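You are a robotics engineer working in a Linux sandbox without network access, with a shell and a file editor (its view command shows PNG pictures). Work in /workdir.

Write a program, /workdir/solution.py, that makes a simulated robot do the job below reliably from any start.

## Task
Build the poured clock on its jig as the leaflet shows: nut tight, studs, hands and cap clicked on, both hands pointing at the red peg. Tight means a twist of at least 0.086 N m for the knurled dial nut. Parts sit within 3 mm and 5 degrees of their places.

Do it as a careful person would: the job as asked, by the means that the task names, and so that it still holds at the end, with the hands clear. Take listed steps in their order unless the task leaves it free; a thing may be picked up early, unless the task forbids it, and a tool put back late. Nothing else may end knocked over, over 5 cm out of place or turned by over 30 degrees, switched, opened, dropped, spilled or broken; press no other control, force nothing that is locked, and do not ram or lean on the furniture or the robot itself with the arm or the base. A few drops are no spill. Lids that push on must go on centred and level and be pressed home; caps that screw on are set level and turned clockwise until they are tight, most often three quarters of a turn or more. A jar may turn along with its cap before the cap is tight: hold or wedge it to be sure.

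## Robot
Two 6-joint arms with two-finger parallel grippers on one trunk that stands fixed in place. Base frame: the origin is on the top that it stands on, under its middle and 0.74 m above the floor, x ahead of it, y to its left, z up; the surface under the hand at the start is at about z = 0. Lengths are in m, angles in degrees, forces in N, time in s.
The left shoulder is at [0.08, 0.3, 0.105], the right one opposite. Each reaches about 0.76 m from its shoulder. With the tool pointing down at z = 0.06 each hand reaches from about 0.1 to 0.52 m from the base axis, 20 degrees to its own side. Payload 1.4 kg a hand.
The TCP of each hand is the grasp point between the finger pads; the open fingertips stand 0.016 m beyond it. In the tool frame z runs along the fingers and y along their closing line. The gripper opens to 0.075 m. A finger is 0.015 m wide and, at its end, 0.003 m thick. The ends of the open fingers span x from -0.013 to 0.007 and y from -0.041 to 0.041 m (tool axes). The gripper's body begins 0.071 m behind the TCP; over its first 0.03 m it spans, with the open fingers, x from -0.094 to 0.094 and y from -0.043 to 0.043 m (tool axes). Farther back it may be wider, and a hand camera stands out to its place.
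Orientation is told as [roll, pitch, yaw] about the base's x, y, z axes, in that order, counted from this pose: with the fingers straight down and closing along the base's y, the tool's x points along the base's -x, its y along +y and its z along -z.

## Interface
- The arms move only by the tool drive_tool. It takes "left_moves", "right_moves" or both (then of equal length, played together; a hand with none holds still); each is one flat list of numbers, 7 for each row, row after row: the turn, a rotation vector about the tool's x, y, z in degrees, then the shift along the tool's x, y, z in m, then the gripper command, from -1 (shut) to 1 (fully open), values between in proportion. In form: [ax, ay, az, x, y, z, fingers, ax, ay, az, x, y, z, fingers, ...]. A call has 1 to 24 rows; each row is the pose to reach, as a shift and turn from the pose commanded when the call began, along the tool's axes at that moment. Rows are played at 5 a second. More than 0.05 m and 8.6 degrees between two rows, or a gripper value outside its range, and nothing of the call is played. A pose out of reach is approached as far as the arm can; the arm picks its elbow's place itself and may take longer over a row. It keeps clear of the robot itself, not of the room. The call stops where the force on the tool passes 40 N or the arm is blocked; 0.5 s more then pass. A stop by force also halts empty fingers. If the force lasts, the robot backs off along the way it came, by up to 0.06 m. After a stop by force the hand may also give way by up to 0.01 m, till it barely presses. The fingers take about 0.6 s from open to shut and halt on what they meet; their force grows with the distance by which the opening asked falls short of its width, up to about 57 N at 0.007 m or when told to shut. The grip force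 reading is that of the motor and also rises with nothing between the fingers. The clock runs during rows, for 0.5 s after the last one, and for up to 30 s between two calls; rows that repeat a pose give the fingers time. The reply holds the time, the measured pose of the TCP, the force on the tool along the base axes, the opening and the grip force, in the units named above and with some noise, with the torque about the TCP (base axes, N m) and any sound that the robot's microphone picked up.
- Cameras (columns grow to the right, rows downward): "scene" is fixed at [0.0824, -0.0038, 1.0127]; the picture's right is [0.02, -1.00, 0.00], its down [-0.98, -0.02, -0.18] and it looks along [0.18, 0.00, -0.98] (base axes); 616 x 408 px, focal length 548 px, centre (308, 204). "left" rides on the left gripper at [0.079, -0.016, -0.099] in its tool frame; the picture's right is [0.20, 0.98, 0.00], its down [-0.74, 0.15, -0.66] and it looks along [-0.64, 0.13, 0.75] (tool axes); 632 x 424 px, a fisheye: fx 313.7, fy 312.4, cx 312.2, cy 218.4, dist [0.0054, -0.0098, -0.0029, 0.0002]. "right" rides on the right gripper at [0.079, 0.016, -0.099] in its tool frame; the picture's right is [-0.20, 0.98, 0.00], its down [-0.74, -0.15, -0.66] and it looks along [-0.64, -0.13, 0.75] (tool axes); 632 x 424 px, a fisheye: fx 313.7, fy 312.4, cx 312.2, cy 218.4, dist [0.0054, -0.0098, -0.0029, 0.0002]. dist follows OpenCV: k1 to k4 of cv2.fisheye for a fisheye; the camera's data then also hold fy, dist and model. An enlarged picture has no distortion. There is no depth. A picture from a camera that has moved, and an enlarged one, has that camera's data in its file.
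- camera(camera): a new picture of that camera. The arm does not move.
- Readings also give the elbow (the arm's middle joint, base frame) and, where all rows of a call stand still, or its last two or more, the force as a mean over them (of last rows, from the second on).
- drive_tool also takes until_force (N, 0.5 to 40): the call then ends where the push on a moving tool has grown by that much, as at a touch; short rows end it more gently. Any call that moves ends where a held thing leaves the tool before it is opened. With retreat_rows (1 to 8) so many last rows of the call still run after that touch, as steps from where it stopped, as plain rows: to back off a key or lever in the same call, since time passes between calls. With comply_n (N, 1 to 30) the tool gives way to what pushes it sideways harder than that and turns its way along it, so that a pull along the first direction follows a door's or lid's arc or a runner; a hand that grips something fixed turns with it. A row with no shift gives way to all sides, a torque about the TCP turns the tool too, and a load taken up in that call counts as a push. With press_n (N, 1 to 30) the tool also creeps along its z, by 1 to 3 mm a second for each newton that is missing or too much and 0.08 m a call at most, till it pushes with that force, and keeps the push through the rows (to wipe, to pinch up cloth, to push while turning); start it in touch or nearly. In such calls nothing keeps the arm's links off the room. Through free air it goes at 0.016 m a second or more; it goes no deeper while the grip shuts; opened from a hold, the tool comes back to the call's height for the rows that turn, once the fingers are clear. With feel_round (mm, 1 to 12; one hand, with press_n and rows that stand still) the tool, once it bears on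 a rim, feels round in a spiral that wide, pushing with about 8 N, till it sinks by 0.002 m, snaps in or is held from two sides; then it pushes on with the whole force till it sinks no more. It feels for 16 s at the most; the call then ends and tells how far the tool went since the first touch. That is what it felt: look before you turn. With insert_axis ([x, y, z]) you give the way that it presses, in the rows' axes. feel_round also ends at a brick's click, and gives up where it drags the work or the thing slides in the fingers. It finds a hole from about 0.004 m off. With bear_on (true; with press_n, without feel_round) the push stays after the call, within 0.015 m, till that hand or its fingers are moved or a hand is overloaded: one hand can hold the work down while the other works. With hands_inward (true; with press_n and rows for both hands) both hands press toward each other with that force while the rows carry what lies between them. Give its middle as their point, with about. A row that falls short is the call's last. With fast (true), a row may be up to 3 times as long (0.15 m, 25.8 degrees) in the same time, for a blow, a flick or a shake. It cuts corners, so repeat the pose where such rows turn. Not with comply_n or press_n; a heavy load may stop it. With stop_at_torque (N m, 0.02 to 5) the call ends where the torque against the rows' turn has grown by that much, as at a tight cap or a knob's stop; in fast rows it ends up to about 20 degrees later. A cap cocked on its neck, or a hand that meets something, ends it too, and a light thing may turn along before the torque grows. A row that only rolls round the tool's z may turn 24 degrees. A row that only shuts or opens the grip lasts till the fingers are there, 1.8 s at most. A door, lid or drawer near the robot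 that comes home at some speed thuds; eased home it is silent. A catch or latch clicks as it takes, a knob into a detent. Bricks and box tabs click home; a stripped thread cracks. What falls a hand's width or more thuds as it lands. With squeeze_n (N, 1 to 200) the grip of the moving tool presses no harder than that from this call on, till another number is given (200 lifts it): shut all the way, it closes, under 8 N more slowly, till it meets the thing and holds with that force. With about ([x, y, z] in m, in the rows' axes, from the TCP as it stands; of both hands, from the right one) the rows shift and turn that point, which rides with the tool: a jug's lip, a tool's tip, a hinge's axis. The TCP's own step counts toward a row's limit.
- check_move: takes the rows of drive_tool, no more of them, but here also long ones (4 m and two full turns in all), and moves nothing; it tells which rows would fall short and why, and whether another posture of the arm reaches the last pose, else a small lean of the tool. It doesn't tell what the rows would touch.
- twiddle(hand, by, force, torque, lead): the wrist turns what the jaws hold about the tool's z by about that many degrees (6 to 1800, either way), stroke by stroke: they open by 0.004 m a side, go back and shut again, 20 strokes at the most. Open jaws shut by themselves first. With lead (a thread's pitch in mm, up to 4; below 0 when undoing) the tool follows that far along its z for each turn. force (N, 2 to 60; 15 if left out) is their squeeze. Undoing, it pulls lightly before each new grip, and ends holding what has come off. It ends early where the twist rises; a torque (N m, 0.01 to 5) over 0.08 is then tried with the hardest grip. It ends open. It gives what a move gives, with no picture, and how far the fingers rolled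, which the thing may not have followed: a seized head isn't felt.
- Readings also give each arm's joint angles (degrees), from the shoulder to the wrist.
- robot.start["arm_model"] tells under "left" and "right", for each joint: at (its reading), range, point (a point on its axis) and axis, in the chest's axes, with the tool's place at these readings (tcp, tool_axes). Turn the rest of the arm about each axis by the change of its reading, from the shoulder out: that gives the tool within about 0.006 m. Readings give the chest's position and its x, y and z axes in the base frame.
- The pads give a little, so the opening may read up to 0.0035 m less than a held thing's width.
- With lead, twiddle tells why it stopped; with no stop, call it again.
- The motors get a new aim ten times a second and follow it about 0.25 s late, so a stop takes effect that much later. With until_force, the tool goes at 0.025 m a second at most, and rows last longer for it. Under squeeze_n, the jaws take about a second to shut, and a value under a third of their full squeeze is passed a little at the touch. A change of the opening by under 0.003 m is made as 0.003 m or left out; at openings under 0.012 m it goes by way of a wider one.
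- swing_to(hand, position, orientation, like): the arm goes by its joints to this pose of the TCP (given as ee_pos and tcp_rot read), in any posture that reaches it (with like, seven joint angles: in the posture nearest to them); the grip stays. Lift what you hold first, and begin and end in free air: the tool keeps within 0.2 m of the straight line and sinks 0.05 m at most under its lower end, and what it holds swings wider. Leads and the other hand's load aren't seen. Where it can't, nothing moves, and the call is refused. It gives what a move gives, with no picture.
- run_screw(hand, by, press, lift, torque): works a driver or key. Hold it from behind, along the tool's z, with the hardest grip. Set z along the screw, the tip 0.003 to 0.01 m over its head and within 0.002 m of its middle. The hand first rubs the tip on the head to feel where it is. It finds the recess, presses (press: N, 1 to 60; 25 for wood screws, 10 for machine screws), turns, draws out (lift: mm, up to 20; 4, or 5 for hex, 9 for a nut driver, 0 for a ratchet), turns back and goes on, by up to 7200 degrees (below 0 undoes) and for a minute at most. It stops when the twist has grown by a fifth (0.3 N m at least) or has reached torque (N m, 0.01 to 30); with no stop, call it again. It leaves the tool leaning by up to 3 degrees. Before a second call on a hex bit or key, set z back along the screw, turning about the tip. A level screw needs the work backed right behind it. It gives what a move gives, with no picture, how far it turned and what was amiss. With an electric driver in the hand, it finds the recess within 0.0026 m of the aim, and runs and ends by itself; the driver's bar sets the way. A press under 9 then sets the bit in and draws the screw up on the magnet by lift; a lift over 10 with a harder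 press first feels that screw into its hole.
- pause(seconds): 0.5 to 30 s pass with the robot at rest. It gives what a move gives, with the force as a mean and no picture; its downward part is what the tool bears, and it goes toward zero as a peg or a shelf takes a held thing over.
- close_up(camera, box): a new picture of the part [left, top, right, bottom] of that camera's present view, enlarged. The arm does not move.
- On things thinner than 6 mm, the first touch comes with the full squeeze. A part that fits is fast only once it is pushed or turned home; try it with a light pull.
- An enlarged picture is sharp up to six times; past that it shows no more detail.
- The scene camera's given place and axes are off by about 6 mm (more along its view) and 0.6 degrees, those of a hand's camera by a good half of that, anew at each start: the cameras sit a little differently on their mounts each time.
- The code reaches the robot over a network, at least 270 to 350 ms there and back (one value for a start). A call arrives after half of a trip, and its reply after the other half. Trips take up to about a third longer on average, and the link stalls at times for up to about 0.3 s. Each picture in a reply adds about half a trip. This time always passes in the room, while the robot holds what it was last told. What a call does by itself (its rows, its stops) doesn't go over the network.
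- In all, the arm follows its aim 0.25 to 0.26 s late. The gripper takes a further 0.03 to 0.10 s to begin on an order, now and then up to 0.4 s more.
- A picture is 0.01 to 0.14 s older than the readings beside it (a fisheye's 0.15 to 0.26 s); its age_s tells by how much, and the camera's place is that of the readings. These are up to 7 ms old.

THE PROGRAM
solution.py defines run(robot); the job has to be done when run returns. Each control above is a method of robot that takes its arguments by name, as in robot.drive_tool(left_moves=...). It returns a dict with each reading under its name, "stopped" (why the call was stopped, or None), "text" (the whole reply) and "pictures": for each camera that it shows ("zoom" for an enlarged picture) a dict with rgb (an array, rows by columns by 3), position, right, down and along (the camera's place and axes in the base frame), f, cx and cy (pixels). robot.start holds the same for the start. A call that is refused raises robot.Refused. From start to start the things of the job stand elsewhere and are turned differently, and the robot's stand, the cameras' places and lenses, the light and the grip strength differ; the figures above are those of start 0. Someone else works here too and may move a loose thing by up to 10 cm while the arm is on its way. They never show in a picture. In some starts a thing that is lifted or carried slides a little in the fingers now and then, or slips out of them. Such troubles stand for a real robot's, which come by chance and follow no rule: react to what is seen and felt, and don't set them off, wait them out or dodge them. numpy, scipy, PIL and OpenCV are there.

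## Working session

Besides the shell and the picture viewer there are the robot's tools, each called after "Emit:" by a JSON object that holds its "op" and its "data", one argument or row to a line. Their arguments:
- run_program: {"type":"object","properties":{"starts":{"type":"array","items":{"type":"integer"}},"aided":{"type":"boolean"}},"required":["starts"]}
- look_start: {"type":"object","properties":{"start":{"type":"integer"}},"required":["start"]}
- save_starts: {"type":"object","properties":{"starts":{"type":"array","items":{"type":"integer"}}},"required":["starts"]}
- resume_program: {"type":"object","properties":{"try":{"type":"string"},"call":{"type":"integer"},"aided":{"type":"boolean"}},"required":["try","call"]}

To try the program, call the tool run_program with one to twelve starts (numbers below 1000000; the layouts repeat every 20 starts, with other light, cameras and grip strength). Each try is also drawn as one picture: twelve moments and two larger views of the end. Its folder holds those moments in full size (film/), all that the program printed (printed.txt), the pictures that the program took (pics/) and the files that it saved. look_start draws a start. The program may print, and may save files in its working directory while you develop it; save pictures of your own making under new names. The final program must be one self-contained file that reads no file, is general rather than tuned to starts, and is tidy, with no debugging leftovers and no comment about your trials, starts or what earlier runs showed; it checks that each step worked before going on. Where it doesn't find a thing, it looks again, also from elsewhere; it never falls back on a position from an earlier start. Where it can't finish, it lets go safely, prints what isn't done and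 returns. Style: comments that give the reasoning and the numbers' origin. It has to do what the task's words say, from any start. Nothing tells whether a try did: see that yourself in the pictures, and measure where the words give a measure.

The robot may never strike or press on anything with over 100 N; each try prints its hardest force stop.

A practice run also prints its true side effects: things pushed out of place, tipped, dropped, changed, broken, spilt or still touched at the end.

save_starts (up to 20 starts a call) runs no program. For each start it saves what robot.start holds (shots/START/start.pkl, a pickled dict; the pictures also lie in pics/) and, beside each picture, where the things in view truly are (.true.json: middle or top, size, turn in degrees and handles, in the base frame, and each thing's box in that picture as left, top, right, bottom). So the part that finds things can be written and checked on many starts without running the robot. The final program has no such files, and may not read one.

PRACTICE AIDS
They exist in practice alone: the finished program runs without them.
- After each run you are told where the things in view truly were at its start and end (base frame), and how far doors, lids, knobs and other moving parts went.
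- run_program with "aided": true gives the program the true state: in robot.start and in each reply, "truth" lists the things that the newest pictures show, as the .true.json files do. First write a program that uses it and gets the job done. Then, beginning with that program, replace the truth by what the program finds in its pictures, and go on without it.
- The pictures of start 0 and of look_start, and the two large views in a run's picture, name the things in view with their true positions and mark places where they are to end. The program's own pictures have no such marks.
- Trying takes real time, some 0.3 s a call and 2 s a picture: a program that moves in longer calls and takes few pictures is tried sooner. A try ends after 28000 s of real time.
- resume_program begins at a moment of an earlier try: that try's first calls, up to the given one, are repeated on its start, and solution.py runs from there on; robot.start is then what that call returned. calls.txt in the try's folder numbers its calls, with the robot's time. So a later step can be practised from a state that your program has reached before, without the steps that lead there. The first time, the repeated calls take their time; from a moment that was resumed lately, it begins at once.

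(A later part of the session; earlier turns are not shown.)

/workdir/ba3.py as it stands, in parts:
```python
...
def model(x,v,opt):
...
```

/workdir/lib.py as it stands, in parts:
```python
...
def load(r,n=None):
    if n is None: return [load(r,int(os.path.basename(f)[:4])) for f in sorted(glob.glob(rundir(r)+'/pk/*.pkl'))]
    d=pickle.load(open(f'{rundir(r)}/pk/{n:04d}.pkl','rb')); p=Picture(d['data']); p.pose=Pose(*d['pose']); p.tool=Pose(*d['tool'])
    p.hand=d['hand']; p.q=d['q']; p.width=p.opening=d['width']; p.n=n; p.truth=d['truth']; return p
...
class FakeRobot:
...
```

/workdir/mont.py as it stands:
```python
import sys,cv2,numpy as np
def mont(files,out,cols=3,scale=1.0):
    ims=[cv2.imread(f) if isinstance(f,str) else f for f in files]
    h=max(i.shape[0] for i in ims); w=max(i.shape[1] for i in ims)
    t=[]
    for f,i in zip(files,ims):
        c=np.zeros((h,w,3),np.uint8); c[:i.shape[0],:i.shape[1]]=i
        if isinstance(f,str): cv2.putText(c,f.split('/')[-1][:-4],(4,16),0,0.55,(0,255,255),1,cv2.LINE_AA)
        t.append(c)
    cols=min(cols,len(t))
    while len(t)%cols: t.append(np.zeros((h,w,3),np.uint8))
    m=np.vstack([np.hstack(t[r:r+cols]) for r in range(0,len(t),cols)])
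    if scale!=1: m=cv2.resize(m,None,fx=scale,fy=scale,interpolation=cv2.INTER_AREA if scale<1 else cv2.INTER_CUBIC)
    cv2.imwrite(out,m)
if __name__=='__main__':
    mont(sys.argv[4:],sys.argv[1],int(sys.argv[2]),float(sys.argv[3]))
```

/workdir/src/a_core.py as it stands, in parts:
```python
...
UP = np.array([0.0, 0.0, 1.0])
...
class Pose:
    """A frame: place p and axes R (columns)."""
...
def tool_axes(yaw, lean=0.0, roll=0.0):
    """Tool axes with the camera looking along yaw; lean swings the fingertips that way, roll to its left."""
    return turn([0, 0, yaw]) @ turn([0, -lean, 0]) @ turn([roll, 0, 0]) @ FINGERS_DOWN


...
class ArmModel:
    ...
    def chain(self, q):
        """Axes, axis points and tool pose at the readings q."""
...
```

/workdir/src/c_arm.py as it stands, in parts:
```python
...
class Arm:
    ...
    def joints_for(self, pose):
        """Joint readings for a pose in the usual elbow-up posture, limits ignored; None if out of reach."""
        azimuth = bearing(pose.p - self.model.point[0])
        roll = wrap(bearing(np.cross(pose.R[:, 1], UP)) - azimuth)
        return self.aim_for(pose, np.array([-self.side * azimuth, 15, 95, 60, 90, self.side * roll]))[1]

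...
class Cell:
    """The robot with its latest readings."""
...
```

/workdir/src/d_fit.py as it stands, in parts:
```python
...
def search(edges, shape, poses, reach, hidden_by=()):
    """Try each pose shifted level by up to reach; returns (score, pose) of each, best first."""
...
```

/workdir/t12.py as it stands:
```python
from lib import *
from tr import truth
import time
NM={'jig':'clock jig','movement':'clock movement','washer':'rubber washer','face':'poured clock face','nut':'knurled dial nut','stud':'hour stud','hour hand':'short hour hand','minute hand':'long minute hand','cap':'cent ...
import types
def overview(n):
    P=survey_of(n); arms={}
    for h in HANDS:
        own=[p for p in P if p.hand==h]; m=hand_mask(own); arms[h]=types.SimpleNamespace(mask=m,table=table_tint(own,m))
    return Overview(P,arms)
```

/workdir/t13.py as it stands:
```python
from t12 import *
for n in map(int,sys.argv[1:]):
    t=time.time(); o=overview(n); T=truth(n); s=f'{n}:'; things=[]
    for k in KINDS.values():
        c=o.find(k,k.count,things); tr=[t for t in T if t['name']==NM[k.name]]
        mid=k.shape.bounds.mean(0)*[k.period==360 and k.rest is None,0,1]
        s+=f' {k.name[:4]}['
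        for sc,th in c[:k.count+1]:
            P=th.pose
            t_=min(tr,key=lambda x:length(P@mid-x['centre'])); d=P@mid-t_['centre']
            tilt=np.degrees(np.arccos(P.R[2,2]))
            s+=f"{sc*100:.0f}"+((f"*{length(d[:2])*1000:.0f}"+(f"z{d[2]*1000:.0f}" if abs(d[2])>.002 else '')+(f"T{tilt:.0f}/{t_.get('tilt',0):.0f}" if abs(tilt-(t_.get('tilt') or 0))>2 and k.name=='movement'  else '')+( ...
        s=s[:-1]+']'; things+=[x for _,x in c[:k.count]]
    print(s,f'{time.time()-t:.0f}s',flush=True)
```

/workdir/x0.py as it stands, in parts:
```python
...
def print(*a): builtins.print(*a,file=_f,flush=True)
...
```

Emit:
{"op": "resume_program", "data": {
  "try": "023_start1",
  "call": 66
}}

```text
start 1: the program ran to its end; ended at 293 s after 213 calls; force stops 0; side effects: none; picture: runs/025_start1/film.png
truly, at the start (base frame, m): clock jig middle [0.312, -0.053, 0.023], turned -90.0 degrees; clock movement middle [0.323, -0.222, 0.036], turned -113.0 degrees; rubber washer middle [0.307, -0.303, 0.018], turned -90.0 degrees; poured clock face middle [0.328, 0.25, 0.034], turned -108.0 degrees; knurled dial nut middle [0.249, -0.406, 0.013], turned 7.0 degrees; hour stud middle [0.247, -0.208, 0.02], turned -90.0 degrees; hour stud middle [0.247, -0.25, 0.02], turned -90.0 degrees; hour stud middle [0.152, -0.271, 0.007], turned 89.0 degrees; hour stud middle [0.27, -0.341, 0.016], turned 59.0 degrees; short hour hand middle [0.391, -0.303, 0.02], turned -90.0 degrees; long minute hand middle [0.377, -0.358, 0.02], turned -90.0 degrees; centre cap middle [0.27, -0.443, 0.005], turned -121.0 degrees; clock parts board middle [0.327, -0.303, 0.011], turned -90.0 degrees; clock face board middle [0.328, 0.25, 0.016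], turned -108.0 degrees; purple t-shirt middle [0.568, 0.347, 0.035], its own corners (two of the hem, then the upper outer ends) [[0.649, 0.342, 0.002], [0.573, 0.324, 0.001], [0.552, 0.445, 0.001], [0.629, 0.274, 0.003]], the middle of its top edge [0.476, 0.4, 0.002], 17% lying open; pair of blue shorts middle [0.583, -0.484, 0.034], its own corners (two of the hem, then the upper outer ends) [[0.629, -0.494, 0.001], [0.62, -0.365, 0.001], [0.516, -0.366, 0.006], [0.49, -0.514, 0.002]], the middle of its top edge [0.563, -0.408, 0.001], 18% lying open
truly, at the end (base frame, m): clock jig middle [0.312, -0.053, 0.023], turned -90.0 degrees; clock movement middle [0.323, -0.222, 0.036], turned -113.0 degrees; rubber washer middle [0.307, -0.303, 0.018], turned -90.0 degrees; poured clock face middle [0.328, 0.25, 0.034], turned -108.0 degrees; knurled dial nut middle [0.249, -0.406, 0.013], turned 7.0 degrees; hour stud middle [0.247, -0.208, 0.02], turned -90.0 degrees; hour stud middle [0.247, -0.25, 0.02], turned -90.0 degrees; hour stud middle [0.152, -0.271, 0.007], turned 89.0 degrees; hour stud middle [0.27, -0.341, 0.016], turned 59.0 degrees; short hour hand middle [0.391, -0.303, 0.02], turned -90.0 degrees; long minute hand middle [0.377, -0.358, 0.02], turned -90.0 degrees; centre cap middle [0.27, -0.443, 0.005], turned -121.0 degrees; clock parts board middle [0.327, -0.303, 0.011], turned -90.0 degrees; clock face board middle [0.328, 0.25, 0.016], turned -108.0 degrees; pair of blue shorts middle [0.583, -0.484, 0.034], its own corners (two of the hem, then the upper outer ends) [[0.629, -0.494, 0.001], [0.62, -0.365, 0.001], [0.516, -0.366, 0.006], [0.49, -0.514, 0.002]], the middle of its top edge [0.563, -0.408, 0.001], 18% lying open; purple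 t-shirt middle [0.568, 0.347, 0.035], its own corners (two of the hem, then the upper outer ends) [[0.649, 0.342, 0.002], [0.573, 0.324, 0.001], [0.552, 0.445, 0.001], [0.629, 0.274, 0.003]], the middle of its top edge [0.476, 0.4, 0.002], 17% lying open
```

```bash
cd /workdir && python3 - <<'EOF'
import pickle,re
o=pickle.load(open('selfc.pkl','rb')); D={}
for z,lean,y,r0,t in o:
    m=re.search(r'\(row (\d): (.*?); short by ([\d.]+) m and ([\d.]+)',t)
    D[z,lean,y]='ok' if not m else (f'{float(m.group(3))*1000+50:.0f}'+('' if 'body' in m.group(2) else 'j') if m.group(1)=='4' else f'r{m.group(1)}'+('b' if 'body' in m.group(2) else 'j'))
Y=(-120,-90,-70,-50,-35,-20,0,20,35,50,70,90,120)
print(' '*10,*[f'{y:5d}' for y in Y])
for z in (.012,.05,.10):
    for lean in (-40,-30,-15,0,15,35): print(f'{z:5.3f} {lean:4d}',*[f"{D.get((z,lean,y),'-'):>5s}" for y in Y])
print({re.search(r'\(row \d: (.*?);',t).group(1) for *_,t in o if '(row' in t})
EOF
```

```text
            -120   -90   -70   -50   -35   -20     0    20    35    50    70    90   120
0.012  -40   133   114    96    75    69    81    90    94    97   101   102   119   149
0.012  -30   146   122    93    77    78    91   110   112   114   112    99   120   166
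0.012  -15   156   131   108    81    86   110   139   139   135   115   110   126   164
0.012    0   151   135   125   101   106   139   169   164   146   121   123   130   157
0.012   15     -   136   133   119   110   158   196   192   155   117   127   134     -
0.012   35     -  136j   138   132   166   190   202   190   178   150   131  143j     -
0.050  -40   155   127   104    87    76    73    88    88    89    89   102   124   169
0.050  -30   155   133   110    82    74    77    98    98    97    94   107   130   164
0.050  -15   158   135   117    93    75    92   124   122   118   104   118   132   163
0.050    0   155   136   128   106    91   116   157   153   137   110   130   135   158
0.050   15     -   136   134   121   105   139   190   180   144   128   136   135     -
0.050   35     -  134j   143   146   131   178   220   209   137   142   140  136j     -
0.100  -40   151   119   110     -     -     -     -     -     -     -   110   121   157
0.100  -30   150   118   109   105    95     -     -     -   r1b   106   108   120   156
0.100  -15   142   115   110   102    91    79    93    90    93   104   109   113   142
0.100    0   129   117   111   102    89    77   112   101    92   104   110   114   128
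0.100   15     -   118   113   102    89    75   150   136    91   106   112   115     -
0.100   35     -  153j   122   116   102    89   210   192   100   115   118  145j     -
{'joint 4, 6 at its end (1 is at the shoulder)', 'joint 4 at its end (1 is at the shoulder)', 'joint 6 at its end (1 is at the shoulder)', "the arm would meet the robot's body"}
```

```bash
cd /workdir && cat > t16.py <<'EOF'
from lib import *
import re
c=Cell(FakeRobot(1)); a=c.arms['right']; d=pickle.load(open('sv/1.pkl','rb')); a.model.errors=d['errors']['right']; a.fix=Pose(*d['fix']['right'])
D=[]
for z,lean,y,r0,t in pickle.load(open('selfc.pkl','rb')):
    m=re.search(r'\(row (\d): (.*?); short by ([\d.]+) m and ([\d.]+)',t)
    if m and m.group(1)=='4' and 'body' in m.group(2):
        P=Pose([.11+float(m.group(3)),-.3,z],tool_axes(y,lean)); q=a.joints_for(P)
        if q is not None: D.append((z,lean,y,P,q,a.model.chain(q)))
def seg(p,A,B):
    t=np.clip((p-A)@(B-A)/((B-A)@(B-A)),0,1); return np.linalg.norm(p-A-t[...,None]*(B-A),axis=-1)
print(a.model.point)
def dist(x,ch):
    ax,pts,T=ch; S=T@x[:12].reshape(4,3); r=x[12:16]
    base=np.array([.06,-.3,0]); sh=pts[1]*[1,1,1]; 
    return np.min([seg(S,base,base+UP*x[16])-r-x[17],seg(S,sh,pts[2])-r,np.linalg.norm(S-sh,axis=1)-r-x[18]])
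x0=np.r_[.079,.016,-.099, -.043,0,-.09, -.043,0,-.2, .03,.01,-.13, .06,.08,.08,.05, .07,0,0]
rng=np.random.default_rng(0); best=None
for i in range(8):
    r=least_squares(lambda x:np.r_[[dist(x,e[5])*1000 for e in D],(x-x0)*60],x0+rng.normal(size=19)*.015*(i>0),loss='soft_l1',f_scale=3)
    if best is None or r.cost<best.cost: best=r
print(best.cost,best.x*1000); res=best.fun[:len(D)]; print(np.percentile(res,[0,5,25,50,75,95,100]))
print([(e[:3],round(v)) for e,v in zip(D,res) if abs(v)>6])
EOF
python3 t16.py
```

```text
[[ 0.06 -0.3   0.06]
 [ 0.08 -0.3   0.1 ]
 [ 0.19 -0.3   0.34]
 [ 0.44 -0.3   0.37]
 [ 0.48 -0.3   0.3 ]
 [ 0.44 -0.3   0.26]]
1763.6532995469834 [  85.77   19.97 -106.89  -38.05    0.61  -59.38  -64.94    2.6  -227.4    31.01    0.31 -140.18   53.11  106.46  150.2    35.87   55.99   23.45   14.26]
[-21.78 -10.82  -3.54  -0.1    3.49   8.4   15.38]
[((0.012, -40, -120), -14), ((0.012, -40, 70), 7), ((0.012, -30, -90), 8), ((0.012, -30, 35), 6), ((0.012, -30, 50), 11), ((0.012, -15, -90), 10), ((0.012, -15, -50), -9), ((0.012, 0, -70), 7), ((0.012, 0, -50), -7), ((0.012, 15, -35), -9), ((0.012, 15, 50), -7), ((0.012, 35, -50), -7), ((0.012, 35, 20), -6), ((0.012, 35, 70), -7), ((0.05, -40, -90), 9), ((0.05, -40, -70), 7), ((0.05, -40, 20), -7), ((0.05, -40, 35), -6), ((0.05, -40, 120), 11), ((0.05, -30, -90), 10), ((0.05, -30, -70), 6), ((0.05, -30, -50), -7), ((0.05, -30, -35), -8), ((0.05, -30, 20), -6), ((0.05, -15, -50), -7), ((0.05, -15, -35), -19), ((0.05, 0, -50), -6), ((0.05, 0, -35), -16), ((0.05, 0, 0), 7), ((0.05, 0, 35), 8), ((0.05, 0, 70), 6), ((0.05, 15, -35), -16), ((0.05, 35, -50), 7), ((0.05, 35, -35), -8), ((0.05, 35, 35), -8), ((0.1, -40, -70), 9), ((0.1, -30, -70), 7), ((0.1, -30, -50), 15), ((0.1, -30, -35), 13), ((0.1, -30, 50), 14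), ((0.1, -15, -50), 9), ((0.1, -15, 50), 9), ((0.1, -15, 90), -8), ((0.1, -15, 120), -8), ((0.1, 0, -120), -10), ((0.1, 0, -20), -11), ((0.1, 0, 90), -7), ((0.1, 0, 120), -12), ((0.1, 15, -35), -11), ((0.1, 15, -20), -20), ((0.1, 15, 0), 7), ((0.1, 15, 35), -10), ((0.1, 35, -35), -13), ((0.1, 35, -20), -22), ((0.1, 35, 35), -14)]
```

```bash
cd /workdir && cat e8.py e10.py | cut -c1-260
```

```text
exec(open('/workdir/ecommon.py').read())
def run(robot):
    c,R,L,st=restore(robot,'face'); mov,jig=st['mov'],st['jig']; face=Pose(mov@[0,0,.02],jig.R)
    held=pick(R,NUT,Pose([.2525,-.3375,.009]),30,0,.002,.022,.008,30,ahead=6*MM)
    seat=lambda m:Pose(m@[0,0,.025],turn([0,0,40]))
    travel(R,(seat(mov)@held.inv()).moved(UP*.033),level=.096,shake=.4)
    held,mov,T=line_up(R,NUT,held,SHAFT,mov,seat,.033,[(0,0,20),(0,0,55)],tries=2,within=.0015,also=[(FACE,face)])
    R.go(T.moved(UP*.012),stride=.004,shake=.3)
    held,mov,T=line_up(R,NUT,held,SHAFT,mov,seat,.012,[(0,0,20),(0,0,55)],also=[(FACE,face)])
    lower(R,T,[.006,.003],0,shake=.3); R.close_up(mov@[0,0,.04],.02)
    save(c,'nut0',mov=mov,jig=jig,held=held,T=T)
    for i in range(3):
        r=c.call('twiddle',hand='right',by=360,force=15,torque=.1,lead=1.0); note(r['text'][:600],(R.pose.p-T.p)*1000); R.close_up(mov@[0,0,.04],.02)
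exec(open('/workdir/ecommon.py').read())
def push(R,T,hs,at,bias=0*UP):
    for h in hs:
        r=R.go(T.moved(UP*h*MM+bias),touch=True); note('at',h,(R.pose.p-T.p)*1000,R.reading('wrist_force'),R.width*1000,[l for l in r['text'].split('\n') if 'heard' in l])
        if 'heard' in r['text'] or R.reading('wrist_force')[2]>24: break
    R.close_up(at,.014)
def run(robot):
    c,R,L,st=restore(robot,'nut1'); mov,jig,nut=st['mov'],st['jig'],st['nut']; _N[0]=261; R.aim=None; R.opening=.03
    face=Pose([.3125,-.0025,.038],turn([0,0,-2])); mov=Pose([.3125,-.0025,.018])
    R.go(R.pose.moved(UP*.035))
    for k,y in enumerate([-.158,-.200,-.242,-.284]):
        held=pick(R,STUD,Pose([.2475,y,.0175]),30,15,.0015,.014,.009,45)
        hole=Pose(face@[*np.array(STUD_HOLES[k])*MM,.005],turn([0,0,20]))
        travel(R,(hole@held.inv()).moved(UP*.009),shake=.4)
        held,hole,T=line_up(R,STUD,held,HOLE,hole,lambda h:h,.007,[(8,0,0),(-8,0,0)],tries=3,within=.0006,spread=(0,0,0,1.5,1.5,0),hspread=(1,1,.5,.5,.5,0))
        R.go(T.moved(UP*.001),stride=.001,touch=True,shake=.3); R.close_up(hole.p,.014); note('rest',(R.pose.p-T.p)*1000,R.reading('wrist_force'))
        if (R.pose.p-T.p)[2]<.004: push(R,T,np.arange(-1,-14,-1.5),hole.p,unit(flat(face.p-hole.p))*.001)
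        release(R,.024,.03)
    for shape,P,yaw,w,h,z,top in [(HOUR,Pose([.3735,-.2525,.016]),0,.015,.0025,.034,.0545),(MINUTE,Pose([.3485,-.307,.016]),0,.015,.0025,.0417,.0545),(CAP,Pose([.292,-.3005,.009]),20,.012,.002,.0495,.0545)]:
        held=pick(R,shape,P,yaw,15,h,w,.009,45,spread=(0,0,3,3,3,0))
        seat=lambda m:Pose(m@[0,0,z]); up=top-z+.002
        travel(R,(seat(mov)@held.inv()).moved(UP*(up+.003)),level=.102,shake=.4)
        held,mov,T=line_up(R,shape,held,SHAFT,mov,seat,up,[(0,0,30),(0,0,55)],tries=4,within=.0004,also=[(NUT,Pose(mov@[0,0,.025]))],spread=(0,0,0,1.5,1.5,0),hspread=(1,1,.5,.5,.5,0))
        R.go(T.moved(UP*.001),stride=.0015,touch=True,shake=.3); R.close_up(mov@[0,0,z],.014); note('rest',(R.pose.p-T.p)*1000,R.reading('wrist_force'))
        push(R,T,np.arange(-1,-14,-1.5),mov@[0,0,z]); release(R,w+.01,.025); R.close_up(mov@[0,0,z],.02)
```

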